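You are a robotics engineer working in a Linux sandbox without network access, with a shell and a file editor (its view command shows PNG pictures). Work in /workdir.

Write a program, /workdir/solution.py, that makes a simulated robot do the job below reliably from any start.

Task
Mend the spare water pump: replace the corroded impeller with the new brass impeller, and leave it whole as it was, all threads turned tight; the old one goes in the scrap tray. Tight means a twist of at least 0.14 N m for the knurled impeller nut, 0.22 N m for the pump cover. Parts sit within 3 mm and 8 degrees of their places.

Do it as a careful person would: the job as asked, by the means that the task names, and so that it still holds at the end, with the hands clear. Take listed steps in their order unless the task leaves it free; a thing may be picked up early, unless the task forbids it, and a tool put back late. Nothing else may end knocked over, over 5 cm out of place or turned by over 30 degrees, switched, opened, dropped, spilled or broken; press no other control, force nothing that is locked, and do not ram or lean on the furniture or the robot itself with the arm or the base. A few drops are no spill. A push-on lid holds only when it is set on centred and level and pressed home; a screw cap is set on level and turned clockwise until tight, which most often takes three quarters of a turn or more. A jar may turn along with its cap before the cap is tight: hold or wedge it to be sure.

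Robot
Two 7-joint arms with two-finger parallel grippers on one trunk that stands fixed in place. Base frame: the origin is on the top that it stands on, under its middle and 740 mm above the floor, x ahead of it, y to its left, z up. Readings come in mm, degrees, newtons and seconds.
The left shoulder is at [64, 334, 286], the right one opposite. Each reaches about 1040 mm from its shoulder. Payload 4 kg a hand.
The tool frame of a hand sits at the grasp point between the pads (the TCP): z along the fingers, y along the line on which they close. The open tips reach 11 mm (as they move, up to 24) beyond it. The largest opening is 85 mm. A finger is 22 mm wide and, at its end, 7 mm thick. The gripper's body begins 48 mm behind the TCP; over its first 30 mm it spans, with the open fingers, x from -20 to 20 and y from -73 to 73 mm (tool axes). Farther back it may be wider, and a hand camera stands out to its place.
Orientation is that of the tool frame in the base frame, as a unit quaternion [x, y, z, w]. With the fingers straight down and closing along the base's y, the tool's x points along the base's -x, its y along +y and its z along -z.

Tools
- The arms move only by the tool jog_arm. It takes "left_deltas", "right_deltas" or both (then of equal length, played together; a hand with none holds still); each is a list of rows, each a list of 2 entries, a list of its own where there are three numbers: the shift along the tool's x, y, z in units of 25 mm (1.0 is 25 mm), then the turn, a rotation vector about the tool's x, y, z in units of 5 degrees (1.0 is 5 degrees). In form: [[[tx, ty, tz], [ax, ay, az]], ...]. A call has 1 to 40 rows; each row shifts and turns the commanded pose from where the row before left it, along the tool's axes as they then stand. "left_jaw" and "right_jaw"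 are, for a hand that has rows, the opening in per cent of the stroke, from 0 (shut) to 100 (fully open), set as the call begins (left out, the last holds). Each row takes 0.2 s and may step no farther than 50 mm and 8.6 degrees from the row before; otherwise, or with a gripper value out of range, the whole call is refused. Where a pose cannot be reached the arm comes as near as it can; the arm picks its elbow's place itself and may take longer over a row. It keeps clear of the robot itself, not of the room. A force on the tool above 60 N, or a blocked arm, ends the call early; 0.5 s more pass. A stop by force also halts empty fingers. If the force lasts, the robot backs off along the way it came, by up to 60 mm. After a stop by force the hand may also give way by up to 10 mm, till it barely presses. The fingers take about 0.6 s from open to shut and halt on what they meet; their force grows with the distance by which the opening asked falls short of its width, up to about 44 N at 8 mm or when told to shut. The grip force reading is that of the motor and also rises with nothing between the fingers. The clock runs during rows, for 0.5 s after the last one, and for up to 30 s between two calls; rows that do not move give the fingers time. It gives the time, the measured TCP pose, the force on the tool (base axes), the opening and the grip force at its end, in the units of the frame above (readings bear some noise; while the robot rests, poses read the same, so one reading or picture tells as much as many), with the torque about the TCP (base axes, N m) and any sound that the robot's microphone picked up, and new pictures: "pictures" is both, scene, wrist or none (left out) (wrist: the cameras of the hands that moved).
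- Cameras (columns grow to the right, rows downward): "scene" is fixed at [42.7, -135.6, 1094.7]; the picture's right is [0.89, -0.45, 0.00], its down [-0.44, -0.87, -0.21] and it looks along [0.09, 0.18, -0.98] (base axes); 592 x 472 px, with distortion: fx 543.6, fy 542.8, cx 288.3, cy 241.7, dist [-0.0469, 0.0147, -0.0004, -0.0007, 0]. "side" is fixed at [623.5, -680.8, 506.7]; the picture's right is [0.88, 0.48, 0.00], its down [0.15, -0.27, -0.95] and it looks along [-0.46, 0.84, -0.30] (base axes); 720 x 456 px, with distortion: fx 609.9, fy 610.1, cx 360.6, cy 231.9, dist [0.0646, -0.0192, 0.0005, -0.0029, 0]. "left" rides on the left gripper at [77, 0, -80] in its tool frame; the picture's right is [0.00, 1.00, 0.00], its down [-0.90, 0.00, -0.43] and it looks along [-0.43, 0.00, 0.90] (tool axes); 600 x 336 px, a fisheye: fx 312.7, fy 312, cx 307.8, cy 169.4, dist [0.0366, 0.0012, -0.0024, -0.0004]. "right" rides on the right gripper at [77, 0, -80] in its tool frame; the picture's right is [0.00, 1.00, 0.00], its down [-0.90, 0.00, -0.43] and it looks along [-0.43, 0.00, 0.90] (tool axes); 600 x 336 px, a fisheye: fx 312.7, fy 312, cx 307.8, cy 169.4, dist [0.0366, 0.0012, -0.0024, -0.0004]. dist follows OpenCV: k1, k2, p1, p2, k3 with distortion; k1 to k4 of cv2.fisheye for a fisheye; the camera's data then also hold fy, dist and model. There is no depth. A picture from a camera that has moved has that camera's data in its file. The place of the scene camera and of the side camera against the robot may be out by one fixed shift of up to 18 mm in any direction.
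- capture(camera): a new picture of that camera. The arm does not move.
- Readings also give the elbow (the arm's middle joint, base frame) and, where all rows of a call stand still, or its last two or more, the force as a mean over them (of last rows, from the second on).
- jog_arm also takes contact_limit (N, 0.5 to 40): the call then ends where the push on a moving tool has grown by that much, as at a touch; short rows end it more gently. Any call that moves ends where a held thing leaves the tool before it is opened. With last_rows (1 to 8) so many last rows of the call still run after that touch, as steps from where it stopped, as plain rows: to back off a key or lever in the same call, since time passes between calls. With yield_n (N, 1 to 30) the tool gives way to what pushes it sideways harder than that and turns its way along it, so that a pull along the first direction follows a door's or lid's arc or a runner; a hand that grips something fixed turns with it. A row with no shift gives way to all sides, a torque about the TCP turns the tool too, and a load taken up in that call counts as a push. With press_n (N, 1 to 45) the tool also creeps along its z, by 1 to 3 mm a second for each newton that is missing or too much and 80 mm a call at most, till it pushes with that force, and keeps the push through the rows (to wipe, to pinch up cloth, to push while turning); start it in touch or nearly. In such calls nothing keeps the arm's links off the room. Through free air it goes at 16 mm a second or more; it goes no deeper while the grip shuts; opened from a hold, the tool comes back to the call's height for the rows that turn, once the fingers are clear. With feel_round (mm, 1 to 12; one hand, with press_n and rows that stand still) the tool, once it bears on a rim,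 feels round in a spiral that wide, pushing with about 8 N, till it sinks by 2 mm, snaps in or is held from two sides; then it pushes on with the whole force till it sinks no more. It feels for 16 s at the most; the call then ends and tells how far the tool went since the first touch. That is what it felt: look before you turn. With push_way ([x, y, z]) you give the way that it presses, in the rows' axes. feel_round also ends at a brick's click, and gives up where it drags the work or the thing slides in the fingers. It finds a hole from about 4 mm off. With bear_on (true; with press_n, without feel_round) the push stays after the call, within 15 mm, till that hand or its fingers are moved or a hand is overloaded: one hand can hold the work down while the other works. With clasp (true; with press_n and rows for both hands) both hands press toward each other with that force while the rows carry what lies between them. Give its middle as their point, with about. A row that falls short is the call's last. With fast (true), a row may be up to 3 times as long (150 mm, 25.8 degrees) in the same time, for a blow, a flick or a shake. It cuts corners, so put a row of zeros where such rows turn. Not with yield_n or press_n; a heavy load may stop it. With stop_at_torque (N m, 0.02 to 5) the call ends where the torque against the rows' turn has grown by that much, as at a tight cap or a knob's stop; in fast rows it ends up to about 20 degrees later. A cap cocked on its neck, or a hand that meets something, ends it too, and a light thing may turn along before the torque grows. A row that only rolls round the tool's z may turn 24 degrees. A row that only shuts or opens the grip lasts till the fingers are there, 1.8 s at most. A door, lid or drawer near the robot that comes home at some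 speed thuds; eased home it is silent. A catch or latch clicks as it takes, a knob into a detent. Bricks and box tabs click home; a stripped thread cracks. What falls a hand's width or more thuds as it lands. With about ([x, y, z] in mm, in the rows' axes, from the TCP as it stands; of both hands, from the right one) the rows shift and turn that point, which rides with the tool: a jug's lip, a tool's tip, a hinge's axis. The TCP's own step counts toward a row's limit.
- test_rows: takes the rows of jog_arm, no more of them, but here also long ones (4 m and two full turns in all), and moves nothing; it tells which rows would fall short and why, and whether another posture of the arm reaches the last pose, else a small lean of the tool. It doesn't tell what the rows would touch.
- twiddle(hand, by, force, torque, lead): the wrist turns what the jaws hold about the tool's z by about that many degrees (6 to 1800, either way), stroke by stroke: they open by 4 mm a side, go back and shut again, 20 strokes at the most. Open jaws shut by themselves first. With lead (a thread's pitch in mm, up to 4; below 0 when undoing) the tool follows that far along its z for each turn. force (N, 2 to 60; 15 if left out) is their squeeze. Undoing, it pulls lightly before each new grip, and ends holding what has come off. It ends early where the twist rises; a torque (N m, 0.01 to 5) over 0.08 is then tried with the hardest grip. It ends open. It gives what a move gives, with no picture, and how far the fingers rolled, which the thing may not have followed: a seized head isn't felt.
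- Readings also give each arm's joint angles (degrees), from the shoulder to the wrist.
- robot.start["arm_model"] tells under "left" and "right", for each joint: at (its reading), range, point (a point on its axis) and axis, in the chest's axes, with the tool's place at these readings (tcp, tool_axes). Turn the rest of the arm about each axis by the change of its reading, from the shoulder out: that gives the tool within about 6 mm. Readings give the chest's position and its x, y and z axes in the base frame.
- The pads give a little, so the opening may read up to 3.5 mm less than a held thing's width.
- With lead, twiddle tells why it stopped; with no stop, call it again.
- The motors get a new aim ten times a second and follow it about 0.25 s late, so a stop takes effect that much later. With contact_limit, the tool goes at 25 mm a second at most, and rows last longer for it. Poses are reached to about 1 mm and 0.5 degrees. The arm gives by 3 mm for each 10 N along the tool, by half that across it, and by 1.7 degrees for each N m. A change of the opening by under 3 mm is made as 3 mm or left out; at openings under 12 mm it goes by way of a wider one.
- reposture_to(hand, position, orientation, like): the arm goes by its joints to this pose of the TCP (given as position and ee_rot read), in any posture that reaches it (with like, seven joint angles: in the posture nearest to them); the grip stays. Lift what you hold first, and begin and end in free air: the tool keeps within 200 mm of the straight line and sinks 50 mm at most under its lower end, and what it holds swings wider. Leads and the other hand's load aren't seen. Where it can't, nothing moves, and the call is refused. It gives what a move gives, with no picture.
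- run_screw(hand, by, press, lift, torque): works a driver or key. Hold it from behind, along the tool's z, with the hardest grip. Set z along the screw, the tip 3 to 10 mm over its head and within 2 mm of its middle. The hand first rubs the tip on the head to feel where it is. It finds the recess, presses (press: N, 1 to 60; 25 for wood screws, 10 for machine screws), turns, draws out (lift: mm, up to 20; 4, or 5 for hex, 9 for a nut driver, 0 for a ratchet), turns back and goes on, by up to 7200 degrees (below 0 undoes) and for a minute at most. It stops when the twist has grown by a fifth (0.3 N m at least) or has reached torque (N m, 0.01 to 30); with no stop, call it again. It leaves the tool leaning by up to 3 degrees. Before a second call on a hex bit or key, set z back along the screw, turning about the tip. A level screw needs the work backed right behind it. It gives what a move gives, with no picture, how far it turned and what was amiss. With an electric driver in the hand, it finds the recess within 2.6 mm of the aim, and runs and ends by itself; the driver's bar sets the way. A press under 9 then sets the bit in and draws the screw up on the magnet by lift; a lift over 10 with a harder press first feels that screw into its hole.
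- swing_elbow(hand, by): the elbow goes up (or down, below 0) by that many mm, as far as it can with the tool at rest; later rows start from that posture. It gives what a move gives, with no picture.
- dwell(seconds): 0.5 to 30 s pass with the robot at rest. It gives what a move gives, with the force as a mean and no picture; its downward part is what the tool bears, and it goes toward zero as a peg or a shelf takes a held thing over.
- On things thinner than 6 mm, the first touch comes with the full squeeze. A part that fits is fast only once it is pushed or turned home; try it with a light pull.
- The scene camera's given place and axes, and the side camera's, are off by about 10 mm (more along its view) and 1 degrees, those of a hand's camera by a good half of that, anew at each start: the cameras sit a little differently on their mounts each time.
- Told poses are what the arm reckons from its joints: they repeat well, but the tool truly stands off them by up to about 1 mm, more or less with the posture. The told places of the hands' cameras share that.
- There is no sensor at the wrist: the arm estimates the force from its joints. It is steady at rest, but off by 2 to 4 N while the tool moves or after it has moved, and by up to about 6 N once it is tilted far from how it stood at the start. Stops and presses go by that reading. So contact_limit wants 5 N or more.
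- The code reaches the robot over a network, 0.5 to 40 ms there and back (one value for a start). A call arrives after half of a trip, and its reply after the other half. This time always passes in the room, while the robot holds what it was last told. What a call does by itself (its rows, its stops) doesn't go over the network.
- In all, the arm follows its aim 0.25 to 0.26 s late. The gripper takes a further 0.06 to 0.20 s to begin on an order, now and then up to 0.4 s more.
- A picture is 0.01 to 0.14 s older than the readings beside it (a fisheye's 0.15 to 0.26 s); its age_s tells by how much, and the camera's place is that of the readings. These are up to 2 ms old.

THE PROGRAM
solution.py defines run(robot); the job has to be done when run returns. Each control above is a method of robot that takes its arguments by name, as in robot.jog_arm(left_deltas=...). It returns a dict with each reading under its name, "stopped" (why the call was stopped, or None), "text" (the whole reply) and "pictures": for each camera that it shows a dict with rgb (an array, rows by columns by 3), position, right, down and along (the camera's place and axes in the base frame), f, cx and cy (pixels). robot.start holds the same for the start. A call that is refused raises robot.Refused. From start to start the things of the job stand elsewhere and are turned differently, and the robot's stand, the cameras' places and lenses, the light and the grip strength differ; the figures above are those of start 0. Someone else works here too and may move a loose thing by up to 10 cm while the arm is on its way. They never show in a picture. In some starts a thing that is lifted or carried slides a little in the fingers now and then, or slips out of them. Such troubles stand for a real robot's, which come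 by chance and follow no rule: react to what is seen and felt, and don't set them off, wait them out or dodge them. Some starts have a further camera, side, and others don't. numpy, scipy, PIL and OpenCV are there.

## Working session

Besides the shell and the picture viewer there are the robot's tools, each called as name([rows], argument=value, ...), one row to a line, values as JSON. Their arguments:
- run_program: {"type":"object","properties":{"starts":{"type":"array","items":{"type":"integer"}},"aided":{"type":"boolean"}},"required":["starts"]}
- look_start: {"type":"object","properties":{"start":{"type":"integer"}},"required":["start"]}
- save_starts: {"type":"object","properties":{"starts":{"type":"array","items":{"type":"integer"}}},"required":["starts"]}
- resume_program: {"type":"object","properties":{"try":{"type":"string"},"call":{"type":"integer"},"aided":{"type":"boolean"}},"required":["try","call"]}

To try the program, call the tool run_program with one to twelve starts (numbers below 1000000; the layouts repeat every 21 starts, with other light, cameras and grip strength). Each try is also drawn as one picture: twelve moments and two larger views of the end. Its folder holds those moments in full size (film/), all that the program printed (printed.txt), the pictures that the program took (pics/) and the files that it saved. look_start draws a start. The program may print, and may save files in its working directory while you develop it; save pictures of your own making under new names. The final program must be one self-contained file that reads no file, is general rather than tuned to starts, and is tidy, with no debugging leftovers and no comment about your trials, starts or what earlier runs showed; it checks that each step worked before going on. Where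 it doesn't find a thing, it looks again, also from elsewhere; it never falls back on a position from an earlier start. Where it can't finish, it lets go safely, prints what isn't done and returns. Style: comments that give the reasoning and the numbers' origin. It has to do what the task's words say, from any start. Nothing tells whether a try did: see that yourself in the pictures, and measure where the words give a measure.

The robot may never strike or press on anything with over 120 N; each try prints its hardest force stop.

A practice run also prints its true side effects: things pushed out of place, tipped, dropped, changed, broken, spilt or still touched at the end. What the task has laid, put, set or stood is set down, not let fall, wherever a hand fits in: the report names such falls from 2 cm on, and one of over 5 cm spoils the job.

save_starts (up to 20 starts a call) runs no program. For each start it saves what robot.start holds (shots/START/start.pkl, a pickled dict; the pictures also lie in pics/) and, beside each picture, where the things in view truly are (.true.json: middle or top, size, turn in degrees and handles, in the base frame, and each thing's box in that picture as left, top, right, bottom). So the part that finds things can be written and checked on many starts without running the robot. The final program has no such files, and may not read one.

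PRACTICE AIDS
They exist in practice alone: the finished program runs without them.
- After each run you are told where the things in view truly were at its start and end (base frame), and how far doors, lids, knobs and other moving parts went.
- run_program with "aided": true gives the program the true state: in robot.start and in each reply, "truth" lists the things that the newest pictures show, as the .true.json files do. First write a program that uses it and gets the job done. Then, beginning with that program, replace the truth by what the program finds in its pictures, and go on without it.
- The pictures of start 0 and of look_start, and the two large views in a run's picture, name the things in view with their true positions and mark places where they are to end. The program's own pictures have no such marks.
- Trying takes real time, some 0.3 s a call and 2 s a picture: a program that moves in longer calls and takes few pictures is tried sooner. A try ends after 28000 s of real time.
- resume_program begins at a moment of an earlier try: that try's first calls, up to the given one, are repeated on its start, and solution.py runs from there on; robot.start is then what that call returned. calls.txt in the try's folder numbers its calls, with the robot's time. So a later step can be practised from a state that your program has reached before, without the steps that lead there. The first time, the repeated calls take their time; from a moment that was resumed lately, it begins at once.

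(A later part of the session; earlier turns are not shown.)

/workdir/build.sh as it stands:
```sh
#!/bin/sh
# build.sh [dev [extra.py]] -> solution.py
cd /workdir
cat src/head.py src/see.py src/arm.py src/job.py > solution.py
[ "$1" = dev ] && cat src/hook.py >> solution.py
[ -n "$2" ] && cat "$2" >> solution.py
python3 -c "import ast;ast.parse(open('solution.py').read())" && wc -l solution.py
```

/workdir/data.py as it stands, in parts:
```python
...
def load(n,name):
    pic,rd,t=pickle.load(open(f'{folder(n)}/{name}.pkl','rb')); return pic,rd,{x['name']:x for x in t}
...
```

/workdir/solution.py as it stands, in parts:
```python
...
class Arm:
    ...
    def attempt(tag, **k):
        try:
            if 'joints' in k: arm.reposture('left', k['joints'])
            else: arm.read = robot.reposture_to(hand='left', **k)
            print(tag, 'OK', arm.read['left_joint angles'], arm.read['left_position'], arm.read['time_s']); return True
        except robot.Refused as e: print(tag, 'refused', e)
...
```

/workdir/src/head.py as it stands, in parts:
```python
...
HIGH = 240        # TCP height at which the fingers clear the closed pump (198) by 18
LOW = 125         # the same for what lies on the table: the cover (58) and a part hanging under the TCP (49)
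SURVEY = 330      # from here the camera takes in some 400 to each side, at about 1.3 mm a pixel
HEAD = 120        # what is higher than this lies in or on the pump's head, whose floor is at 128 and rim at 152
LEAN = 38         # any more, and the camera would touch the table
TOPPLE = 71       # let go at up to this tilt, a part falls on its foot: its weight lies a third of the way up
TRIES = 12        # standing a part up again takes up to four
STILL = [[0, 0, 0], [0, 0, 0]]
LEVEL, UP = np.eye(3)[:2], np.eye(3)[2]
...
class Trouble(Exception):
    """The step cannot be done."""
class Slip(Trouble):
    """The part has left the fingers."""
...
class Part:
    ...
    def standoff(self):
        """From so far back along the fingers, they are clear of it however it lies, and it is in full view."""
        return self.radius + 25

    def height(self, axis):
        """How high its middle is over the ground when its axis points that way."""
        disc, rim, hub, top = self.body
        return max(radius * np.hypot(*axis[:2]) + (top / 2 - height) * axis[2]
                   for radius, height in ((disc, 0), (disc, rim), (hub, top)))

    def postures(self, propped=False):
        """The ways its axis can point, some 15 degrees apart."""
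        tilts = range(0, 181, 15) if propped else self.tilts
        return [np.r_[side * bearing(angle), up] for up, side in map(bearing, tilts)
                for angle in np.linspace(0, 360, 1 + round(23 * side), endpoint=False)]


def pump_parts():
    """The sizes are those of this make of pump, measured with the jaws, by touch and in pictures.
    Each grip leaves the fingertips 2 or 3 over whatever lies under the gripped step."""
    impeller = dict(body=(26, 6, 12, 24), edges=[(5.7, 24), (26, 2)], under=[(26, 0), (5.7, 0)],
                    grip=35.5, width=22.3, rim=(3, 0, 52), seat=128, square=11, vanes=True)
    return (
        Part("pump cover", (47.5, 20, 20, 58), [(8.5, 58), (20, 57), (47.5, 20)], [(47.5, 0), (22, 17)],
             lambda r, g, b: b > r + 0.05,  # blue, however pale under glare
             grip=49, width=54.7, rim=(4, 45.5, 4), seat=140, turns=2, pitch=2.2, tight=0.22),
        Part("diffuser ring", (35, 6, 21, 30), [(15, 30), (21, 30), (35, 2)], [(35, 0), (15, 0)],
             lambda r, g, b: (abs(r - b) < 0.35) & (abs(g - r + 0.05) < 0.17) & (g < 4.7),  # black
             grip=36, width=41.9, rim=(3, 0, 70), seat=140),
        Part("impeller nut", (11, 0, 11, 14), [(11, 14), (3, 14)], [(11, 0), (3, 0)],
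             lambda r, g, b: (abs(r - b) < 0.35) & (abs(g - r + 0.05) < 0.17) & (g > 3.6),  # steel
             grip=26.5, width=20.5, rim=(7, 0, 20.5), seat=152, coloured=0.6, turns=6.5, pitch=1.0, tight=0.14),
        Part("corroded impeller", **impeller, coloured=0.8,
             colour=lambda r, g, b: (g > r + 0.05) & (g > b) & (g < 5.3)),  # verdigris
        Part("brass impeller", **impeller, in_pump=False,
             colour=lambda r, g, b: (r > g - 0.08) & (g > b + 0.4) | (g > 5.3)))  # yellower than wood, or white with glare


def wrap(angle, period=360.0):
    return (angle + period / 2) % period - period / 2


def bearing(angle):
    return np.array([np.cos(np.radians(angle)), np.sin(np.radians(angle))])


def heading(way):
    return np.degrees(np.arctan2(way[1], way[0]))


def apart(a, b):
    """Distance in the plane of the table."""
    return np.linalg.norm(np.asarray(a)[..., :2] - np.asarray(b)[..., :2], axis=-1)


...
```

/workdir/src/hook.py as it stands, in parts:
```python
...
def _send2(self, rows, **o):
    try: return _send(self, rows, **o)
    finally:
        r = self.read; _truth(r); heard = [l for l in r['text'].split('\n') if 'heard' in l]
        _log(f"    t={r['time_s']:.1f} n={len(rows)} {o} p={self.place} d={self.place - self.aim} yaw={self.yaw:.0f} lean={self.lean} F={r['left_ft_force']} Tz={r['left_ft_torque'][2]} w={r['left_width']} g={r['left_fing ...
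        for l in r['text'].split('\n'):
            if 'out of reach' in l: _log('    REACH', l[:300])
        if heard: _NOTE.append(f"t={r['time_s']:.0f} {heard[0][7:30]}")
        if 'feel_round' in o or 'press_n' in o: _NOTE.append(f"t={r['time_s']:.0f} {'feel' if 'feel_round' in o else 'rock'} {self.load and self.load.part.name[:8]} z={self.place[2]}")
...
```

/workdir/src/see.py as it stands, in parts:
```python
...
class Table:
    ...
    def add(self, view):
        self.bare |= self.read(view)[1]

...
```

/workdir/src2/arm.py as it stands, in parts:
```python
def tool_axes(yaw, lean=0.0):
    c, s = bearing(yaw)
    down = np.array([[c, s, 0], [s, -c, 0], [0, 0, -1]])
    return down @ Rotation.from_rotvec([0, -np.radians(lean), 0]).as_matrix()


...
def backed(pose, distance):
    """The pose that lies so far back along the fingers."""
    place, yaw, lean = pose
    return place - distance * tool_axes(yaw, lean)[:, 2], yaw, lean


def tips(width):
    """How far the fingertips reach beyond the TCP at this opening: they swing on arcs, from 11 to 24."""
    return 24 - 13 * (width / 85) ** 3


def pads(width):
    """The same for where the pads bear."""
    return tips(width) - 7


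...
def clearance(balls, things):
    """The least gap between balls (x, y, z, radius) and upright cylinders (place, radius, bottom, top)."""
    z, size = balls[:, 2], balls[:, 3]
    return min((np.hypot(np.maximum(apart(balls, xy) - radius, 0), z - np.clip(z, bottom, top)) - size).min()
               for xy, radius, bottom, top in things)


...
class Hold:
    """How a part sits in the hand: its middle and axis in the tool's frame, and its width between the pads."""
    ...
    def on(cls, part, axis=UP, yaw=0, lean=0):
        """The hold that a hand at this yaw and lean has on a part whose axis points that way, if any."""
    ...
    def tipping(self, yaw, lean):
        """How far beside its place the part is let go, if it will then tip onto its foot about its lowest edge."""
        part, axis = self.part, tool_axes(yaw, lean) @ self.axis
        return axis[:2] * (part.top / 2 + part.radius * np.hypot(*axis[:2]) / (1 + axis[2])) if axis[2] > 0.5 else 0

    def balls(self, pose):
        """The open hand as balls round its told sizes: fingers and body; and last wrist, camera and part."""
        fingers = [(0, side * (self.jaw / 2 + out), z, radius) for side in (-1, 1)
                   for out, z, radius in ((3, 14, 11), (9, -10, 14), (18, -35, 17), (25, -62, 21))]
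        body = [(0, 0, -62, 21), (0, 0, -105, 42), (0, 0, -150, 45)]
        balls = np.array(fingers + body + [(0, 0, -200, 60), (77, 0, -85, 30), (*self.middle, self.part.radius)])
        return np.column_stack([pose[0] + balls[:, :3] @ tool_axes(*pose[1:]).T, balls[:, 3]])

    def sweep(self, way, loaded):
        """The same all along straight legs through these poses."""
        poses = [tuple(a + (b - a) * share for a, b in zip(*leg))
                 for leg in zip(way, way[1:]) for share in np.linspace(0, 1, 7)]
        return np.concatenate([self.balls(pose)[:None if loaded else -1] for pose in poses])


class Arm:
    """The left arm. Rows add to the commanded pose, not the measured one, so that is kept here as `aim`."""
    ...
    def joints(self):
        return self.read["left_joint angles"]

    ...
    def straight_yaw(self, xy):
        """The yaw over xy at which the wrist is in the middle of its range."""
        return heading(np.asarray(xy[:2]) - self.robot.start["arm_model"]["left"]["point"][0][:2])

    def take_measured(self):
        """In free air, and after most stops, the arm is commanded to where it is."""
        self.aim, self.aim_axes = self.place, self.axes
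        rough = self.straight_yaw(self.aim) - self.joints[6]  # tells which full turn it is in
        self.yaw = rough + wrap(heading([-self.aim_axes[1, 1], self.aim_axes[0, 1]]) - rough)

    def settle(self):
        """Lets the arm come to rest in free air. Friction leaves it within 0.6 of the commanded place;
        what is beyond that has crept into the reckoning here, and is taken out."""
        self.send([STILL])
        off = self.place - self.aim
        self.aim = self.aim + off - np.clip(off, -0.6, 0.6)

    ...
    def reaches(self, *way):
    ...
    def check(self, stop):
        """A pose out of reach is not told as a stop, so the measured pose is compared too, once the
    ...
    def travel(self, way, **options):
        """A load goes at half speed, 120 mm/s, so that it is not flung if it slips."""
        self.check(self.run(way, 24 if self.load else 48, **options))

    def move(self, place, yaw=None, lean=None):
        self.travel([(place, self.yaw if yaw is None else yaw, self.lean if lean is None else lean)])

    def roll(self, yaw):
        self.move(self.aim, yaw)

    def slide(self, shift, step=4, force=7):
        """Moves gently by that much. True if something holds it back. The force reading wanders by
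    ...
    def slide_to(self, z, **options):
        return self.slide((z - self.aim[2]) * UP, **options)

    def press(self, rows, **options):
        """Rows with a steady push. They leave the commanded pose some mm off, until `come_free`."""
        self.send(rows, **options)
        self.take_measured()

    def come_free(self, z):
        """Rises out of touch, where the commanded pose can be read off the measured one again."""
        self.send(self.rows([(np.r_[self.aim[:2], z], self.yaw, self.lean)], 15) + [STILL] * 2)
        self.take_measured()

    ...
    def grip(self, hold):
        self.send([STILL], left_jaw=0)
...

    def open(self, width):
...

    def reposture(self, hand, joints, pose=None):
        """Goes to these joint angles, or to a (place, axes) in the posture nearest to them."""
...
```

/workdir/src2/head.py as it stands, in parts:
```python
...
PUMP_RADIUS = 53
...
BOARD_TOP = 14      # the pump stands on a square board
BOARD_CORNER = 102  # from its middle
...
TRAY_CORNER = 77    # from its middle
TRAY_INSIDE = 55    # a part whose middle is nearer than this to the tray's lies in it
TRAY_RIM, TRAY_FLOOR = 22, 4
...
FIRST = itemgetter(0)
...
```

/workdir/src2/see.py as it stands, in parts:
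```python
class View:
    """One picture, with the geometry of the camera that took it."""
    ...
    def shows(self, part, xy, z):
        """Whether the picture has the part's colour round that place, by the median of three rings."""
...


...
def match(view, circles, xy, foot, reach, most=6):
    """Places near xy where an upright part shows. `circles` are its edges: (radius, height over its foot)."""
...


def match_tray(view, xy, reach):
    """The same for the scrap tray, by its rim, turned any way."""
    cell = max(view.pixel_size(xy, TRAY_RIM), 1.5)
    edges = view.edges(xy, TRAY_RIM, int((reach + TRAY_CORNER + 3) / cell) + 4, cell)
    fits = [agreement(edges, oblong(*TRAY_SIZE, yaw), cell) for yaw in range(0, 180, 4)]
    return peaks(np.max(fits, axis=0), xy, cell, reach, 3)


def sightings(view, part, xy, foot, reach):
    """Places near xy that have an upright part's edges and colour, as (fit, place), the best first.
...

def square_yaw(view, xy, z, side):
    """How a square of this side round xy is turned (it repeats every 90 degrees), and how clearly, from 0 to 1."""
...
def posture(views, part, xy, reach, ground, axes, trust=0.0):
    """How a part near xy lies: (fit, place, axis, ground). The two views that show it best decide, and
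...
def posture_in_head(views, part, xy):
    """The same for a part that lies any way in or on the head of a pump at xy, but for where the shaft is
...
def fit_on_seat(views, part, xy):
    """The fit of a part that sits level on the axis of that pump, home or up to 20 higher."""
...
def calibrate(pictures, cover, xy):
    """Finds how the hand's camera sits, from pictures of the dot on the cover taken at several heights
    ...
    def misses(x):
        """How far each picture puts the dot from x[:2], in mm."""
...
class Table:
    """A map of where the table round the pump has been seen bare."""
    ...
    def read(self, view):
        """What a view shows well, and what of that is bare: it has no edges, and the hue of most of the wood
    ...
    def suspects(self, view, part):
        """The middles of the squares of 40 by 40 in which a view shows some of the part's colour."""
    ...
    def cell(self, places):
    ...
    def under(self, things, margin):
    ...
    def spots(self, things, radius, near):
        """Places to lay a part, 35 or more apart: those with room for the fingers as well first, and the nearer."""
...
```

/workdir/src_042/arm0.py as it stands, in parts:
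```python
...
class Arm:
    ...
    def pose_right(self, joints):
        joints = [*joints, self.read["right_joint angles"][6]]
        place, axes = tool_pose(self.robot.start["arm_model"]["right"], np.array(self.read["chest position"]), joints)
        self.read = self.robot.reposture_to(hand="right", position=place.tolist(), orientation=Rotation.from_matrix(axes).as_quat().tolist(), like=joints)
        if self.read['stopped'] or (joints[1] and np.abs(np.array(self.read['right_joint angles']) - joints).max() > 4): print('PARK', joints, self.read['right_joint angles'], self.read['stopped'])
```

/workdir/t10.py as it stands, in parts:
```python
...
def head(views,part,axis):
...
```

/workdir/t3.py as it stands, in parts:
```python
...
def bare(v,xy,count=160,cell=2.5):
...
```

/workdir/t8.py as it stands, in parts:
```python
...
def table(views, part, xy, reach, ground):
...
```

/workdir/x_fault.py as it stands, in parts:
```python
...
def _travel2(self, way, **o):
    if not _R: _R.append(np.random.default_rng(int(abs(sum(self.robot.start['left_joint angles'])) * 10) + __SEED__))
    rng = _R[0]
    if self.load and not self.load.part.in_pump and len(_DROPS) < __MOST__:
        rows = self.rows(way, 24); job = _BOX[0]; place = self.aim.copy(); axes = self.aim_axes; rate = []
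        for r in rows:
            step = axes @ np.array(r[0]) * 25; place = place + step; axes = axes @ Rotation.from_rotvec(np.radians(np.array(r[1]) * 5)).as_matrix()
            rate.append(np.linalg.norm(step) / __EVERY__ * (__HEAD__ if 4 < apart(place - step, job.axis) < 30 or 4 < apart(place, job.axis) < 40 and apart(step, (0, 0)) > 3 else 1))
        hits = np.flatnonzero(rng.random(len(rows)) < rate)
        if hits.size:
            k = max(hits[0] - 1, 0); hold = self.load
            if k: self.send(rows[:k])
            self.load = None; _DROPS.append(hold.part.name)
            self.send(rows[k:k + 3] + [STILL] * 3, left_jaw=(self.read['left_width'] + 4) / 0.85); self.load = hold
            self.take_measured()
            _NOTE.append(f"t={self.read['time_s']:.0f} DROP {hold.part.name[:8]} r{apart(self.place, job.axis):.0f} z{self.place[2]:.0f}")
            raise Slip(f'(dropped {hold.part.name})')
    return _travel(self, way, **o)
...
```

```bash
cd /workdir && cat > src2/job.py <<'E'
class Job:
    """Every trip starts and ends with the hand upright over the pump."""

    def __init__(self, robot):
        self.robot, self.arm = robot, Arm(robot)
        self.parts = self.cover, self.diffuser, self.nut, self.old, self.new = pump_parts()
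        self.scene = View(robot.start["pictures"]["scene"])
        self.mount, self.shift = np.zeros(6), np.zeros(2)  # the hand camera's errors; see View
        self.axis = self.tray = None  # where the pump's axis and the tray's middle are
        self.table = None
        self.yaws = None              # the ends of the hand's stroke over the pump
        self.home = None              # readings from high over the pump, in the middle of that stroke
        self.before = []              # views from all round the pump, before anything was moved
        self.grips = []               # (closing direction, TCP) while the fingers were on the pump
        self.way = []                 # the poses that led away from the pump
        self.twist = 0                # by how much the hand's yaw is past that of the part it holds
        self.misses = []              # poses at which the part of this step was looked for or gripped in vain
        self.shut = []                # poses that the arm set out for and did not get to

    # ----- getting about

    def fold_right_arm(self):
        """Shoulder to wrist joint angles that stand the right arm over its own base, inside the table's
        outline and clear of the left arm's reach. The upper arm is stood up first, so that the swing
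        stays over the base; the left hand moves in before the right forearm takes its place."""
        swing, *_, roll = self.arm.read["right_joint angles"]
        self.arm.reposture("right", [swing, 0, swing - 8, 88, 0, 92, roll])
        self.arm.reposture("right", [-20, 0, -20, 88, 0, 92, roll])
        self.arm.move([250, -50, 400], -90)
        self.arm.reposture("right", [-73, 20, -108, 80, 0, 45, roll])

    def over_pump(self, z, yaw=None):
        self.arm.move([*self.axis, z], yaw, 0)

    def pump_yaw(self, yaw, period):
        """Of the yaws that repeat this one, that nearest to the middle of the hand's stroke over the pump."""
        middle = np.mean(self.yaws)
        return middle + wrap(yaw - middle, period)

    def yaws_at(self, xy, yaw):
        """The yaws within the wrist's range over xy that are some multiple of 45 from this one."""
        return yaw + 45 * (round((self.arm.straight_yaw(xy) - yaw) / 45) + np.arange(-4, 5))

    def straighten(self):
        """The arm picks its own posture, and may come back to the pump with its wrist flipped or its elbow
        sunk, so that it cannot turn a full stroke. Flipping it back swings the hand wide, so it is done high up."""
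        arm, pose, joints = self.arm, self.arm.pose, self.home["left_joint angles"]

        def flipped():
            return arm.joints[5] * joints[5] < 0

        if flipped():
            for yaw in np.linspace(*self.yaws, 5):
                if flipped() and arm.reaches((np.r_[self.axis, SURVEY], yaw, 0)):
                    self.over_pump(SURVEY, yaw)
                    with suppress(self.robot.Refused):  # from some yaws it finds no way
                        arm.reposture("left", joints, (arm.place, arm.axes))
                        arm.take_measured()
            arm.move(*pose)
        if arm.read["left_elbow"][2] < self.home["left_elbow"][2] - 40:
            arm.read = self.robot.swing_elbow(hand="left", by=200)

    def follow(self, way):
        self.way = (self.way or [self.arm.pose]) + way
        self.arm.travel(way)

    def set_out(self, route):
        """Changes over to a route, where the two part. The turn over the pump that a route begins with
        is not undone on the way back."""
        shared = sum(one is other for one, other in zip(self.way, route))
        self.leave(max(shared - 1, 0))
        self.way = route
        wary = dict(contact_limit=12) if self.misses and not self.arm.load else {}  # see `margin`
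        self.arm.travel(route[shared:] if shared else [(route[0][0], self.arm.yaw, 0), *route], **wary)

    def leave(self, until=0):
        """Goes back the way it came, from the leg of it that the hand is on."""
        if self.way:
            places = np.array([place for place, _, _ in self.way])
            off = np.linalg.norm(places - self.arm.place, axis=1)
            detours = off[:-1] + off[1:] - np.linalg.norm(np.diff(places, axis=0), axis=1)
            leg = max(np.argmax(detours < detours.min() + 1), until)
            self.arm.travel(self.way[until:leg + 1][::-1])
            self.way = []
            if self.home and not until:
                self.straighten()

    def get_back(self):
        """Returns to the pump. The arm may have come by a posture in which the way back is shut;
        then the hand steps aside and goes up from there."""
        try:
            self.leave()
        except Blocked:
            if not self.way:
                raise
            self.arm.travel(self.way_out())
            self.way = []

    def way_out(self):
        arm, hub = self.arm, self.way[0]
        things, hold = self.things(), arm.load or Hold.on(self.diffuser)  # if empty, fingers half open
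        clear = np.r_[arm.aim[:2], max(arm.aim[2], LOW)]
        for turn, step, angle in product((0, 45, -45, 90, -90), (0, 50, 100), range(0, 360, 45)):
            aside, yaw = clear + np.r_[step * bearing(angle), 0], arm.yaw + turn
            way = [(clear, arm.yaw, 0), (aside, yaw, 0), (np.r_[aside[:2], max(hub[0][2], HIGH)], yaw, 0), hub]
            if clearance(hold.balls(way[1]), things) > 0 and arm.reaches(*way):
                return way
        raise Trouble("the arm finds no way back to the pump")

    # ----- planning

    def things(self, but=None):
        """What stands on the table, as upright cylinders (place, radius, bottom, top)."""
        things = [(self.axis, PUMP_RADIUS, 0, 150),
                  (self.axis, 76, 58, 150),   # the ring that its terminal box and outlet stand in
                  (self.axis, 48, 150, 198),  # its cover
                  (self.tray, 60, 0, TRAY_RIM)]
        things += [(part.place, part.radius, 0, part.ground + (2 * part.radius if part.tilted else part.top))
                   for part in self.parts if not part.in_pump and part is not but]
        return [thing for thing in things if thing[0] is not None]

    def obstacles(self, part, xy):
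        """The same, without a part at xy and what it lies in or on."""
        in_tray, in_head = apart(xy, self.tray) < TRAY_INSIDE, apart(xy, self.axis) < 50
        return [thing for thing in self.things(but=part)
                if not (in_tray and thing[0] is self.tray or in_head and thing[0] is self.axis)]

    def missed(self, xy, reach=30):
        return sum(apart(place, xy) < reach for place, _, _ in self.misses)

    def margin(self, xy):
        """The balls and cylinders are drawn wide. After a miss they may overlap, and the hand feels its way."""
        return -10 if self.missed(xy) and not self.arm.load else 2

    def approaches(self, choices, xy, ground, chosen):
        """For those (hold, yaw, lean) that leave the hand room at xy, the best first: the hold, the yaw for
        leaving the pump, a pose clear of the table's things, the standoff, and the poses to be reached beyond it.
        Costs are in mm of room given up."""
        arm, part, found = self.arm, choices[0][0].part, []
        things, known = self.obstacles(part, xy), self.table.known(self.things())
        for hold, yaw, lean in choices:
            rest = hold.pose(xy + hold.tipping(yaw, lean) * (hold is arm.load), ground, yaw, lean)
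            near = backed(rest, part.standoff)
            low = backed(rest, np.clip((LOW - rest[0][2]) / np.cos(np.radians(lean)), part.standoff + 10, 140))
            # A part that is still tipped after this is next taken with a lean toward its top.
            tipped = abs(hold.slant + lean) > TOPPLE
            again = hold.pose(xy, ground, yaw, np.copysign(LEAN, hold.slant) * tipped if chosen else lean)
            gap = clearance(hold.sweep([low, rest, again], arm.load), things)
            wrists, cameras = np.stack([hold.balls(rest), hold.balls(again)], axis=1)[-3:-1]
            # A part that slips from a height fares badly, so the crossing is kept short: as much of
            # the turn as can be is made over the pump's middle, where it would only drop back.
            start = np.clip(yaw, *self.yaws)
            cost = abs(yaw - start) / 3 + abs(start - arm.yaw) / 15 - min(gap, 20)
            cost -= 15 * (known(wrists) + known(cameras))
            cost += 40 * sum(apart(at, rest[0]) < 30 and abs(wrap(yaw - was, 180)) < 20 for at, was, _ in self.misses)
            shut = any(apart(at, near[0]) < 50 and abs(yaw - was) < 30 for at, was, _ in self.shut)
            if gap > self.margin(xy) and not shut and (known(cameras) or not chosen):
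                found.append((cost, (hold, start, low, near, [backed(rest, -5), again])))
        return [approach for _, approach in sorted(found, key=FIRST)]

    def route(self, choices, xy, ground, chosen=False):
        """A way from over the pump to the standoff from a part that rests at xy, for the best of these
        (hold, yaw, lean), and that hold. None if there is none. Where the place was `chosen`, not given,
        the camera too has to be over known ground, and the hand has to get at the part again."""
        arm, approaches = self.arm, self.approaches(choices, xy, ground, chosen)
        things, known = self.obstacles(choices[0][0].part, xy), self.table.known(self.things())

        def free(hold, way):
            return clearance(hold.sweep(way, arm.load), things) > self.margin(xy)

        for hold, _, low, near, beyond in approaches if self.way else []:  # on the table already: stay low
            way = [self.way[-2], low]
            if free(hold, way) and known(np.linspace(way[0][0], low[0], 7)[1:]):
                if arm.reaches(*way, *beyond, *way[::-1]):
                    return self.way[:-1] + [low, near], hold
        # The right forearm overhangs a part of the table. The hand gets under it from a place beside it.
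        sides = [xy + radius * bearing(angle) for radius in (120, 180) for angle in range(0, 360, 30) if not chosen]
        for side in [None, *sorted(filter(known, sides), key=lambda side: apart(side, self.axis) + apart(side, xy))]:
            for hold, start, low, near, beyond in approaches:
                hub, top = np.r_[self.axis, hold.carry], max(hold.carry, low[0][2])
                places = [np.r_[low[0][:2], top]] if side is None else [np.r_[side, top], np.r_[side, low[0][2]]]
                way = [(hub, start, 0), *[(place, *low[1:]) for place in places], low]
                back = self.way[::-1] or [(hub, arm.yaw, 0)]
                if free(hold, way[1:]) and arm.reaches(*back, *way, *beyond, *way[::-1]):
                    return way + [near], hold
        return None

    def route_to(self, part):
        """A route for taking a part as it lies, from as nearly over its top as the hand gets. As a last
        resort the hand lies almost flat, camera up, to reach in between the pump and the robot."""
        def awkwardness(choice):
            hold, _, lean = choice
            return abs(lean) > LEAN, hold.askew, abs(lean if hold.askew else hold.slant)

        choices = [(Hold.on(part, part.axis, yaw, lean), yaw, lean)
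                   for yaw in self.yaws_at(part.place, part.yaw) for lean in (0, 20, -20, LEAN, -LEAN, -62)]
        choices = sorted(filter(FIRST, choices), key=awkwardness)
        routes = (self.route(list(alike), part.place, part.ground) for _, alike in groupby(choices, awkwardness))
        return next(filter(None, routes), None)

    def route_round(self, part):
        """A route for taking a part from straight above, by whatever of it the fingers get round. For the
        nut in the pump's head they close along the wall, and keep 4 nearer to the shaft so as to pass it."""
        outward, cramped = heading(part.place - self.axis), part is self.nut and part.ground > HEAD
        width = min(2 * part.radius, 71)  # the widest that leaves the open fingers their room
        hold = Hold(part, np.array([0, 0, pads(width)]), np.array([0, 1, 0]), width, room=2.5 if cramped else 7)
        yaws = [yaw for yaw in self.yaws_at(part.place, outward) if not cramped or abs(wrap(yaw - outward, 180)) < 1]
        xy, ground = part.place - 4 * cramped * bearing(outward), part.ground + part.height(part.axis) - part.radius
        return self.route([(hold, yaw, 0) for yaw in yaws], xy, ground)

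    def route_to_disc(self, part):
        """A route for pinching the disc of a part that stands on edge in the pump's head, where the wall keeps
        the fingers from its hub. The tips go 12 down the disc, which is 8 thick, and stay just over hub and shaft."""
        disc, rim, _, top = part.body
        level, upward = np.r_[bearing(heading(part.axis)), 0], UP - part.axis[2] * part.axis
        pinch = np.r_[part.place, part.ground + part.height(part.axis)] + (rim - top) / 2 * part.axis
        pinch += (disc - 5) * upward / np.linalg.norm(upward)
        offset = (top - rim) / 2 * level - (disc - 5) * UP  # to its middle, once the pads have stood it straight
        choices = [(Hold(part, [0, 0, pads(8)] + offset @ tool_axes(yaw), level @ tool_axes(yaw), 8, room=6), yaw, 0)
                   for yaw in self.yaws_at(part.place, heading(level)) if abs(wrap(yaw - heading(level), 180)) > 89]
        return self.route(choices, (pinch + offset)[:2], (pinch + offset)[2] - disc)

    # ----- finding the pump

    def look(self):
        self.arm.settle()  # a picture is up to 0.26 s old, and the arm settles 0.25 s late
        view = View(self.robot.capture(camera="left")["pictures"]["left"], self.mount, self.shift)
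        if self.table:
            self.table.add(view)
        return view

    def survey(self, stops, z):
        """Views from over these (place, yaw). The hand keeps within 300 of the trunk, where the room is
        free at this height, and turns so that it gets there."""
        arm = self.arm
        for xy, yaw in stops:
            place = np.r_[xy * min(1, 300 / apart(xy, (0, 0))), z]
            ways = ([(np.r_[arm.aim[:2], z], arm.yaw, 0), (place, yaw + turn, 0)] for turn in (0, 45, -45, 90, -90))
            way = next((way for way in ways if arm.reaches(*way)), None)
            if way:
                with suppress(Blocked):
                    self.follow(way)
                    yield self.look()
                self.get_back()

    def find_pump(self):
        """Looks where the scene camera has the cover, and then from a ring round the trunk."""
        cover = self.cover
        places = [xy for _, xy in sightings(self.scene, cover, (0, 0), cover.seat, 330)[:2]]
        places += [220 * bearing(angle) for angle in (-20, -60, 20, -100, -140)]
        for view in self.survey([(xy, self.arm.yaw) for xy in places], 400):
            for _, xy in sightings(view, cover, self.arm.aim[:2], cover.seat, 200)[:2]:
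                if self.sight_pump(xy):
                    return
        raise Trouble("the pump is nowhere to be seen")

    def yaw_range(self, xy):
        """The yaws at which the hand can work on a pump at xy: of the stretches that allow a quarter
        turn with some to spare, that which has the camera facing most nearly ahead."""
        def works(yaw):
            return self.arm.reaches(*[(np.r_[xy, z], yaw, 0) for z in (self.arm.aim[2], 155)])  # below any grip

        straight = 15 * round(self.arm.straight_yaw(xy) / 15)
        stretches = [list(yaws) for good, yaws in groupby(range(straight - 195, straight + 196, 15), works) if good]
        # At most 240 of each is used: farther round, the elbow has to swing out to help the wrist.
        stretches = [sorted(one, key=lambda yaw: abs(yaw - straight))[:17] for one in stretches if np.ptp(one) > 100]
        return min(((min(one), max(one)) for one in stretches), key=lambda ends: abs(np.mean(ends)), default=None)

    def sight_pump(self, xy):
        """Calibrates on what looks like the cover. A picture of one, as on the leaflet, fails here,
        because it does not keep its place between the views."""
        arm, start, pictures = self.arm, self.arm.pose, []
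        yaws = self.yaw_range(xy) if apart(xy, (0, 0)) < 330 else None
        if yaws is None:
            return False
        for z, share in zip((400, SURVEY, 250, 250, 250, 250, SURVEY, SURVEY), (0.5, 0, 0, 0.33, 0.67, 1, 1, 0.5)):
            pose = np.r_[xy, z], yaws[0] + share * np.ptp(yaws), 0
            if arm.reaches(pose):
                arm.move(*pose)
                pictures.append(self.look().picture)
        axis, mount, agreeing = calibrate(pictures, self.cover, xy)
        if agreeing < 5:  # four would only just fix the eight unknowns
            arm.move(*start)
            return False
        self.axis, self.mount, self.way = axis, mount, []
        yaws = self.yaw_range(axis) or yaws
        half = np.ptp(yaws) // 45 * 45 / 2  # a stroke is a multiple of 45 long, so that each new grip meets flats
        self.yaws = np.mean(yaws) - half, np.mean(yaws) + half
        self.table = Table(axis, [(0, 0), self.robot.start["arm_model"]["right"]["point"][0]])
        for picture in pictures:
            self.table.add(View(picture, mount))
        self.over_pump(SURVEY, np.mean(self.yaws))
        self.home = arm.read
        self.over_pump(HIGH)
        return True

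    def feel_axis(self):
        """Shut on a part of the pump, the hand is drawn onto its axis along the line of closing."""
        self.grips.append((self.arm.axes[:2, 1], self.arm.place[:2]))

    def refine_axis(self):
        """Grips at several yaws give the axis to a few tenths. The camera is out by as much elsewhere."""
        ways, places = np.array(self.grips).transpose(1, 0, 2)
        change = np.linalg.lstsq(ways, np.sum(ways * (places - self.axis), axis=1), rcond=0.2)[0]
        self.axis, self.shift = self.axis + change, self.shift + change

    def find_shaft(self):
        """Reads how the shaft's square is turned, where it shows bright in the old impeller's hub. The
        camera is brought nearly over it, so that the stud on it hides nothing."""
        old, readings = self.old, []
        for turn in (0, 30, -30, 45, -45):
            yaw = np.mean(self.yaws) + turn
            pose = np.r_[self.axis - 60 * bearing(yaw), 205], yaw, 0
            if len(readings) < 3 and self.arm.reaches(pose):
                self.follow([pose])
                readings.append(square_yaw(self.look(), self.axis, old.seat + old.top, old.square))
                self.leave()
        total = sum(clarity * np.exp(4j * np.radians(yaw)) for yaw, clarity in readings)
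        if abs(total) < 0.3:  # less than one clear reading
            raise Trouble("the square of the shaft cannot be made out")
        old.yaw = self.new.seat_yaw = np.degrees(np.angle(total)) / 4 + 22.5  # see `note`

    # ----- finding the loose things

    def tour(self, guesses):
        """Views from over these places, from halfway to them, and then from all round the pump."""
        stops = [(xy + share * (self.axis - xy), np.mean(self.yaws) + turn)
                 for xy in guesses for share, turn in ((0, 30), (0.5, -30))]
        ring = [(self.axis + 150 * bearing(60 * count), self.yaws[count % 2]) for count in range(6)]
        ring.sort(key=lambda stop: apart(stop[0], guesses[0]) if guesses else 0)
        return self.survey(stops + ring, SURVEY)

    def map_table(self):
        self.before = list(self.tour([]))

    def search(self, name, find, guess=None):
        """Looks from one place after another until `find` sees the thing clearly, or takes the best of
        all. Gives its place and the view of it."""
        best = (0.5, None, None)
        for view in self.tour([xy for _, xy in find(self.scene)[:1]] if guess is None else [guess]):
            best = max([best] + [(fit, xy, view) for fit, xy in find(view)], key=FIRST)
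            if best[0] > 0.68:  # other things on the table fit by up to 0.64
                break
        self.leave()
        if best[1] is None:
            raise Trouble(f"the {name} is nowhere to be seen")
        return best[1:]

    def find_tray(self):
        def find(view):  # the pump's board has a like outline
            return [(fit, xy) for fit, xy in match_tray(view, self.axis, 350) if apart(xy, self.axis) > 110]

        self.tray, _ = self.search("scrap tray", find, self.tray)

    def find_impeller(self):
        def find(view):  # the pump's brass fittings are within 70 of its axis
            return [(fit, xy) for fit, xy in sightings(view, self.new, self.axis, 0, 400) if apart(xy, self.axis) > 70]

        xy, view = self.search(self.new.name, find)
        self.note(self.new, view, xy, UP, 0)
        self.table.bare |= self.table.under([(xy, self.new.radius)], 10)

    def note(self, part, view, xy, axis, ground):
        """Takes down how a part lies. Unless it is propped up, one view tells its place and turn more finely."""
        if part is self.nut and axis @ part.axis < 0:  # it looks the same from both ends
            axis = -axis
        part.place, part.axis, part.ground = xy, axis, ground
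        if part.tilted:
            if not part.propped:
                axes = [Rotation.from_rotvec(np.radians(turn) * UP).apply(axis) for turn in range(-9, 10, 3)]
                _, part.place, part.axis, _ = posture([view], part, xy, 5, ground, axes)
            part.yaw = heading(part.axis)
        elif not part.propped and (axis[2] > 0 or part is self.nut):
            part.place = next((place for _, place in match(view, part.edges, xy, ground, 5)), xy)
            if part.square:  # the hub is an octagon with its corners on the square's axes
                part.yaw = square_yaw(view, part.place, ground + part.top, part.square)[0] + 22.5

    def spot(self, part):
        """Looks at a part from its standoff. False if it is not there, or the other impeller is."""
        view = self.look()
        fit, xy, axis, ground = posture([view], part, part.place, 35, part.ground, part.postures(), trust=0.06)
        twins = [other for other in self.parts if other.body == part.body and other is not part]
        seen = fit > 0.35 and not any(view.shows(twin, xy, ground + twin.top / 2) for twin in twins)
        if seen:
            self.note(part, view, xy, axis, ground)
        return seen

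    def grounds(self, xy):
        """The heights that a part at xy may lie on, the likeliest first."""
        if apart(xy, self.tray) < TRAY_INSIDE:
            return [TRAY_FLOOR]
        return [BOARD_TOP / 2, 0, BOARD_TOP] if apart(xy, self.axis) < BOARD_CORNER else [0]

    def may_lean(self, part, xy):
        """Whether a part at xy can touch the tray or the pump's board."""
        return min(apart(xy, self.tray) - TRAY_CORNER, apart(xy, self.axis) - BOARD_CORNER) < part.radius

    def lead(self, views, part, xy, reach, ground, propped=False):
        """A lead on a lost part, as `posture` gives it. A wrong one fits by up to 0.5, so what speaks against it
        is taken off: the table was not seen bare there, something fitted as well before, another part lies there."""
        fit, xy, axis, _ = posture(views, part, xy, reach, ground, part.postures(propped))
        if fit > 0.3 and not self.table.bare[self.table.cell(xy)]:
            before = posture(self.before, part, xy, 3, ground, [axis])[0]
            fit -= (0.05 if self.may_lean(part, xy) else 0.15) + max(before - 0.2, 0)
        others = [(other.place, other.radius) for other in self.parts if not other.in_pump and other is not part]
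        taken = any(apart(xy, place) < radius for place, radius in others + [(self.axis, PUMP_RADIUS)])
        return fit - 0.05 * propped - taken, xy, axis, ground  # of so many more tilts, one fits a little better

    def find_part(self, part, *given):
        """Finds a part on the table, however it lies, unless a given lead is better. Each view is searched
        on its own, and the best leads are then judged by all views."""
        def merit(lead):  # a miss there costs as much as being 500 from where the part was last
            return lead[0] - 0.1 * self.missed(lead[1]) - 0.0002 * apart(lead[1], part.place)

        views, leads, found = [], [], []
        for view in self.tour([part.place]):
            views.append(view)
            leads += [self.lead([view], part, xy, 20, self.grounds(xy)[0])
                      for xy in self.table.suspects(view, part) if apart(xy, self.axis) < 380]
            leads = sorted(leads, key=merit)[-8:]
            found = [self.lead(views, part, xy, 10, ground) for _, xy, _, _ in leads for ground in self.grounds(xy)]
            found.sort(key=merit)
            found += [self.lead(views, part, xy, 10, ground, propped=True)
                      for _, xy, _, ground in found[-3:] if self.may_lean(part, xy) and part is not self.nut]
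            found += given
            if len(views) > 1 and any(merit(lead) > 0.65 for lead in found):
                self.leave()
                break
        best = max((lead for lead in found if lead[0] > 0.3), key=merit, default=None)
        if not best or merit(best) < 0.2 or len(self.misses) > TRIES:
            raise Trouble(f"the {part.name} is nowhere to be seen")
        self.note(part, min(views, key=lambda view: apart(view.place, best[1])), *best[1:])

    def recover(self, part):
        """Finds a part that has slipped, been missed or been moved. It may have dropped back into the pump."""
        self.over_pump(HIGH)
        self.arm.open(85)
        views = []
        for yaw in np.linspace(*self.yaws, 3):
            self.over_pump(HIGH + 15, yaw)
            views.append(self.look())
        # A part on its seat fits by 0.7 or more, the head without it by 0.5 at most.
        part.in_pump = fit_on_seat(views, part, self.axis) > 0.58 and self.missed(self.axis, 8) < 2
        if not part.in_pump:
            fit, *lie = posture_in_head(views, part, self.axis)
            self.find_part(part, (fit + 0.2 * part.vanes, *lie))  # vanes blur the outline by that much

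    # ----- taking and laying

    def grasp(self, hold, depth):
        """Goes so far along the fingers, and shuts them. If their tips land, the part stands higher than thought."""
        arm, part = self.arm, hold.part
        if arm.slide(depth * arm.aim_axes[:, 2]):
            arm.travel([backed(arm.pose, 2 + tips(hold.width) - tips(hold.jaw))])
        arm.grip(hold)
        part.yaw += wrap(arm.yaw - part.yaw, 45)  # the pads turn it until they lie on its flats
        self.twist = arm.yaw - part.yaw

    def pick(self, part):
        """Takes a part from where it lies. It is looked at from close by first, since it may have been
        moved. If look after look shows it lying differently, it is in none of its usual postures."""
        arm, doubts = self.arm, 0
        while not part.propped and doubts + self.missed(part.place) < 4:
            way, hold = self.route_to(part) or (None, None)
            seen, place, axis = False, part.place, part.axis
            if way:
                arm.open(hold.jaw)
                self.set_out(way)
                seen = self.spot(part)
                turn = wrap(part.yaw - arm.yaw, 45)
                # The route holds for a small change only.
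                as_thought = apart(part.place, place) < 8 and part.axis @ axis > 0.95
                if seen and as_thought and abs(turn) < (20 if part.tilted else 8):
                    arm.travel([backed(hold.pose(part.place, part.ground, arm.yaw + turn, arm.lean), part.standoff)])
                    return self.grasp(hold, part.standoff)
                self.leave()
            doubts = doubts + 1 if seen else 0
            if not seen:
                self.misses.append((place, arm.yaw, 0))
                self.recover(part)
                if part.in_pump:
                    return self.take_out(part)
        return self.fish(part)

    def fish(self, part):
        """Takes a part that lies propped up. One more view would not tell its tilt, so a light pull is the check."""
        arm, routes = self.arm, [self.route_round]
        if part.propped and part is not self.nut and self.missed(part.place) < 3:
            on_edge = part.ground > HEAD and abs(part.axis[2]) < 0.4 and part is not self.cover
            routes.insert(0, self.route_to_disc if on_edge else self.route_to)
        way, hold = next(filter(None, (route(part) for route in routes)), (None, None))
        if not way:
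            raise Trouble(f"the hand cannot get at the {part.name}")
        arm.open(hold.jaw)
        self.set_out(way)
        arm.settle()
        arm.travel(way[-1:])
        self.grasp(hold, part.standoff)
        if arm.slide(20 * UP):
            arm.load = None
            raise Slip(f"the fingers caught something other than the {part.name}")

    def take_out(self, part):
        """Takes a part off the pump, unscrewing it if need be."""
        arm, hold = self.arm, Hold.on(part)
        arm.open(hold.jaw)
        self.over_pump(HIGH, self.yaws[0] if part.turns else self.pump_yaw(part.yaw, 45))
        arm.settle()
        foot = part.seat + part.loose * part.turns * part.pitch
        self.over_pump(foot + part.top + tips(0) + 12)
        self.grasp(hold, arm.aim[2] - foot - part.grip)
        if part.turns:
            self.unscrew(part)
        elif part is self.diffuser:
            part.seat_yaw = part.yaw
        if arm.slide_to(hold.carry - 12, step=5):
            arm.load = None
            raise Slip("what the fingers hold is stuck on the pump")
        part.in_pump, part.place, part.axis, part.ground = False, self.axis, UP, 0

    def take(self, part):
        if part.in_pump:
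            self.take_out(part)
        elif not self.arm.load:
            self.pick(part)

    def lay(self, xy, ground, lean, chosen=False):
        """Sets the held part down there, and sees that it stays. False, and the part kept, if there is
        no way or something is under it."""
        arm, hold, part = self.arm, self.arm.load, self.arm.load.part
        choices = [(hold, yaw, lean) for yaw in self.yaws_at(xy, arm.yaw)]
        way, _ = self.route(choices, xy, ground, chosen) or (None, None)
        if not way:
            return False
        self.set_out(way)
        # It may have slid in the fingers by up to 12, so from 18 up it goes straight down, so as not to skid.
        # A part that is held askew may hang lower yet.
        landed = not arm.slide(backed(way[-1], -part.standoff)[0] + 18 * UP - arm.aim) or hold.askew
        if landed:
            arm.slide(-38 * UP)
            arm.open(hold.jaw)
            part.place, part.ground, part.yaw, part.fell = xy, ground, arm.yaw - self.twist, False
            part.axis = max(part.postures(), key=lambda axis: axis @ arm.axes @ hold.axis)
        arm.travel(way[-1:])
        if landed:
            seen = self.spot(part)
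            self.leave()
            if not seen:
                self.find_part(part)
        return landed

    def lay_aside(self):
        """Lays the held part on bare table."""
        hold, part = self.arm.load, self.arm.load.part
        for lean in hold.leans:
            for xy in islice(self.table.spots(self.things(but=part), part.radius, self.arm.place), 25):
                if self.lay(xy, 0, lean, chosen=True):
                    return
        raise Trouble(f"there is no room to lay the {part.name}")

    def seat(self, part):
        """Lowers the held part into the pump and lets go. False, and the part kept, if it does not go in."""
        arm, hold = self.arm, self.arm.load
        rest = part.seat + part.turns * part.pitch + part.grip

        def is_in():  # a part that misses stops at least 4 too high
            return arm.place[2] < rest + 2

        self.leave()
        arm.settle()
        self.over_pump(hold.carry - 10, arm.yaw if part.turns else self.pump_yaw(part.seat_yaw + self.twist, 90))
        arm.slide_to(rest - 7, force=10)
        felt = not is_in()
        if felt:
            arm.press([STILL] * 2, press_n=8, feel_round=4)
        if not is_in() and part.square:  # on the shaft but turned a little: rock it by 10 degrees each way
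            arm.press([[[0, 0, 0], [0, 0, 0.4 * way]] for way in [1] * 5 + [-1] * 10 + [1] * 5], press_n=6)
        if part is self.nut and arm.place[2] < rest - 4:  # upside down, it passes over the thread without catching
            hold.axis = -hold.axis
        part.in_pump = is_in() and hold.straight
        if part.in_pump:
            arm.open(hold.jaw)
        if felt:
            arm.come_free(hold.carry)
        if felt or not part.in_pump:
            self.over_pump(hold.carry)
        return part.in_pump

    # ----- threads

    def regrip(self, part, yaw, turns_off):
        """Takes a new hold on a threaded part that is so many turns from tight."""
        hold = Hold.on(part)
        self.arm.open(hold.jaw)
        self.arm.roll(yaw)
        self.over_pump(part.seat + part.grip + part.pitch * np.clip(turns_off, 0, part.turns))
        self.arm.grip(hold)

    def unscrew(self, part):
        """Strokes anticlockwise, from a grip at the stroke's start, until a light pull lifts the part.
        The arm's give takes up the rise within a stroke."""
        arm, (low, high) = self.arm, self.yaws
        turned = part.loose * part.turns
        while turned < part.turns + 3:
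            self.feel_axis()
            arm.roll(high)
            self.feel_axis()
            self.refine_axis()
            turned += (high - low) / 360
            if turned > part.turns - 0.3:
                part.loose = True
                if not arm.slide(8 * UP, step=2):
                    self.twist = arm.yaw - part.yaw
                    return
            self.regrip(part, low, turned)
        raise Trouble(f"the {part.name} does not come off")

    def screw_on(self, part):
        """Strokes clockwise until the part is tight. False if it never is.

        The full grip is the torque limiter: at 0.5 N m on the nut and 1 N m on the cover, well over what
        is asked, the flats begin to prise the fingers apart. The opening shows that far more surely than
        the noisy torque reading does, so both are asked for, in steps of 6 degrees near the thread's end."""
        arm, (low, high) = self.arm, self.yaws
        turned, start = 0, arm.yaw  # the first grip is on the flats that it was brought by
        while turned < part.turns + 2:
            self.regrip(part, start, part.turns - turned)
            arm.move(arm.aim - (0.5 + part.pitch * (start - low) / 360) * UP)  # a light push all through the stroke
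            arm.roll(max(start - 360 * max(part.turns - 0.2 - turned, 0), low))
            narrowest, twist = arm.width, 0
            while arm.yaw > low + 1:
                arm.roll(max(arm.yaw - 6, low))
                narrowest, twist = min(narrowest, arm.width), max(twist, arm.read["left_ft_torque"][2])
                if arm.width > narrowest + 0.5 and twist > 2 * part.tight:
                    print(f"The {part.name} is tight: {twist:.2f} N m.")
                    return True
            turned, start = turned + (start - low) / 360, high
        return False

    def stands_home(self, part):
        """Feels the height of a part's top with the shut fingertips: a cocked one jams tight too high."""
        arm, top = self.arm, part.seat + part.top + tips(0)
        arm.open(arm.load.jaw)
        self.over_pump(top + 10)
        arm.open(0)
        home = arm.slide_to(top - 6, step=2) and arm.place[2] < top + 2
        self.over_pump(top + 10)
        return home

    # ----- the steps

    def put_aside(self, part):
        """Done once the part has been set down on the table. One that fell there is taken up again, for
        what was made out from afar may be something else, and the part still in the pump's head."""
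        self.take(part)
        self.lay_aside()
        return not (part.ground or part.propped)

    def scrap(self, part):
        """Done once the part has been set down and seen within the tray, whose sides are 47 from its middle."""
        self.find_tray()
        if not (part.in_pump or part.fell or self.arm.load) and apart(part.place, self.tray) < 35:
            return True
        self.take(part)
        if not any(self.lay(self.tray, TRAY_FLOOR, lean) for lean in self.arm.load.leans):
            self.lay_aside()
        return False

    def check_scrap(self):
        self.misses = []
        self.find_part(self.old)
        self.persist(self.scrap, self.old)

    def refit(self, part):
        """Done once the part has gone down to its seat and, if it has a thread, is tight."""
        self.take(part)
        if part.propped or not self.arm.load.straight or not self.seat(part):  # a new, straight grip is needed
            self.lay_aside()
            return False
        home = not part.turns or (self.screw_on(part) and self.stands_home(part))
        self.arm.open(Hold.on(part).jaw)
        self.over_pump(HIGH)
        return home

    def persist(self, attempt, part):
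        """Makes an attempt until it says that it is done."""
        arm, lost, self.misses = self.arm, False, []
        for _ in range(TRIES):
            try:
                self.get_back()
                if lost:
                    self.recover(part)
                    lost = False
                if attempt(part):
                    return
            except Slip as slip:
                print(f"Looking again: {slip}.")
                arm.take_measured()
                if arm.load:
                    part.fell = True
                else:
                    self.misses.append(arm.pose)
                arm.open(arm.width + 2 * Hold.room)
                part.place, part.in_pump, lost = arm.place[:2], False, True
            except Blocked as block:
                print(f"Trying another way: {block}.")
                self.shut += self.way[-1:]
        raise Trouble(f"{TRIES} tries with the {part.name} have failed")

    def steps(self):
        """As (name, method, its arguments)."""
        return [
            ("fold the right arm away", self.fold_right_arm),
            ("find the pump", self.find_pump),
            ("look round the table", self.map_table),
            ("find the scrap tray", self.find_tray),
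            ("find the brass impeller", self.find_impeller),
            ("unscrew the cover", self.persist, self.put_aside, self.cover),
            ("lift out the diffuser ring", self.persist, self.put_aside, self.diffuser),
            ("unscrew the nut", self.persist, self.put_aside, self.nut),
            ("find the shaft", self.find_shaft),
            ("put the corroded impeller in the scrap tray", self.persist, self.scrap, self.old),
            ("fit the brass impeller", self.persist, self.refit, self.new),
            ("screw the nut tight", self.persist, self.refit, self.nut),
            ("put the diffuser ring back", self.persist, self.refit, self.diffuser),
            ("screw the cover tight", self.persist, self.refit, self.cover),
            ("see that the corroded impeller is still in the tray", self.check_scrap),
            ("lift the hand clear", self.over_pump, SURVEY)]

    def let_go(self):
        """Sets down what is held on whatever is under it, and goes up."""
        arm = self.arm
        arm.take_measured()
        if arm.load:
            arm.slide_to(0)
            arm.open(arm.load.jaw)
        self.get_back()
        arm.slide_to(max(arm.aim[2], SURVEY))


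def run(robot):
    job = Job(robot)
    steps = job.steps()
    for done, (_, step, *arguments) in enumerate(steps):
        try:
            step(*arguments)
        except (Trouble, robot.Refused) as trouble:
            print(f"Stopped: {trouble}. Not done: {'; '.join(name for name, *_ in steps[done:])}.")
            try:
                job.let_go()
            except (Trouble, robot.Refused) as further:
                print(f"The hand could not be cleared: {further}.")
            return
    print("The pump is mended.")
E
cat src2/{head,see,arm,job}.py > /tmp/s2.py; awk 'length($0)>120 {print FILENAME": "FNR": "length($0)}' src2/*.py; python3 -m pyflakes /tmp/s2.py 2>&1 | head; wc -l /tmp/s2.py
cat > t37.py <<'E'
# t37.py SRCDIR RUN: feed the recorded replies to the program and write down the calls that it makes
import sys,pickle,json,numpy as np,traceback
exec(''.join(open(f'/workdir/{sys.argv[1]}/{n}.py').read() for n in ('head','see','arm','job')))
cv2.setNumThreads(1)
class Done(BaseException): pass
def rnd(x):
    if isinstance(x,dict): return {k:rnd(v) for k,v in sorted(x.items())}
    if isinstance(x,(list,tuple)): return [rnd(v) for v in x]
    return round(float(x),3)+0.0 if isinstance(x,(float,np.floating,int)) else x
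def near(a,b):
    if isinstance(a,dict): return a.keys()==b.keys() and all(near(a[k],b[k]) for k in a)
    if isinstance(a,(list,tuple)): return len(a)==len(b) and all(near(x,y) for x,y in zip(a,b))
    return a==b if isinstance(a,str) else abs(a-b)<0.02
class R:
    class Refused(Exception): pass
    def __init__(s,run): s.f=open(f'/workdir/runs/{run}/calls.pkl','rb'); s.start=pickle.load(s.f); s.n=0; s.out=open(f'/tmp/calls_{sys.argv[1]}_{run}.txt','w'); s.diff=None
    def __getattr__(s,name):
        def call(**k):
            try: n,kw,r=pickle.load(s.f)
            except EOFError: raise Done('end of record')
            s.n+=1; print(name,json.dumps(rnd(k)),file=s.out)
            if n!=name: raise Done(f'{name} instead of {n}')
            if s.diff is None and not near(k,kw): s.diff=s.n
            if isinstance(r,str): raise R.Refused(r)
            return r
        return call
r=R(sys.argv[2])
try: run(r); why='returned'
except Done as d: why=d
print(sys.argv[1:],'calls',r.n,'first differing',r.diff,why); r.out.close()
E
export OMP_NUM_THREADS=1 OPENBLAS_NUM_THREADS=1; for s in src src2; do python3 t37.py $s 042_start251; done; cmp /tmp/calls_src_042_start251.txt /tmp/calls_src2_042_start251.txt
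```

```text
python3.13: No module named pyflakes
1574 /tmp/s2.py
['src', '042_start251'] calls 207 first differing None test_rows instead of jog_arm
['src2', '042_start251'] calls 207 first differing None test_rows instead of jog_arm
```

```bash
cd /workdir && mv src src_043 && cp -r src_043 src && cp src2/*.py src/ && rm -r src2 && sed 's/__SEED__/3/; s/__MOST__/2/; s/__EVERY__/1500/; s/__HEAD__/1/' x_fault.py > /tmp/x.py && cat >> /tmp/x.py <<'E'
_reaches = Arm.reaches
def _reaches2(self, *way):
    if _N['reach'] > 900 or self.read['time_s'] > 2300: raise Trouble('gym cap')
    return _reaches(self, *way)
Arm.reaches = _reaches2
E
./build.sh dev /tmp/x.py
```

```text
1703 solution.py
```

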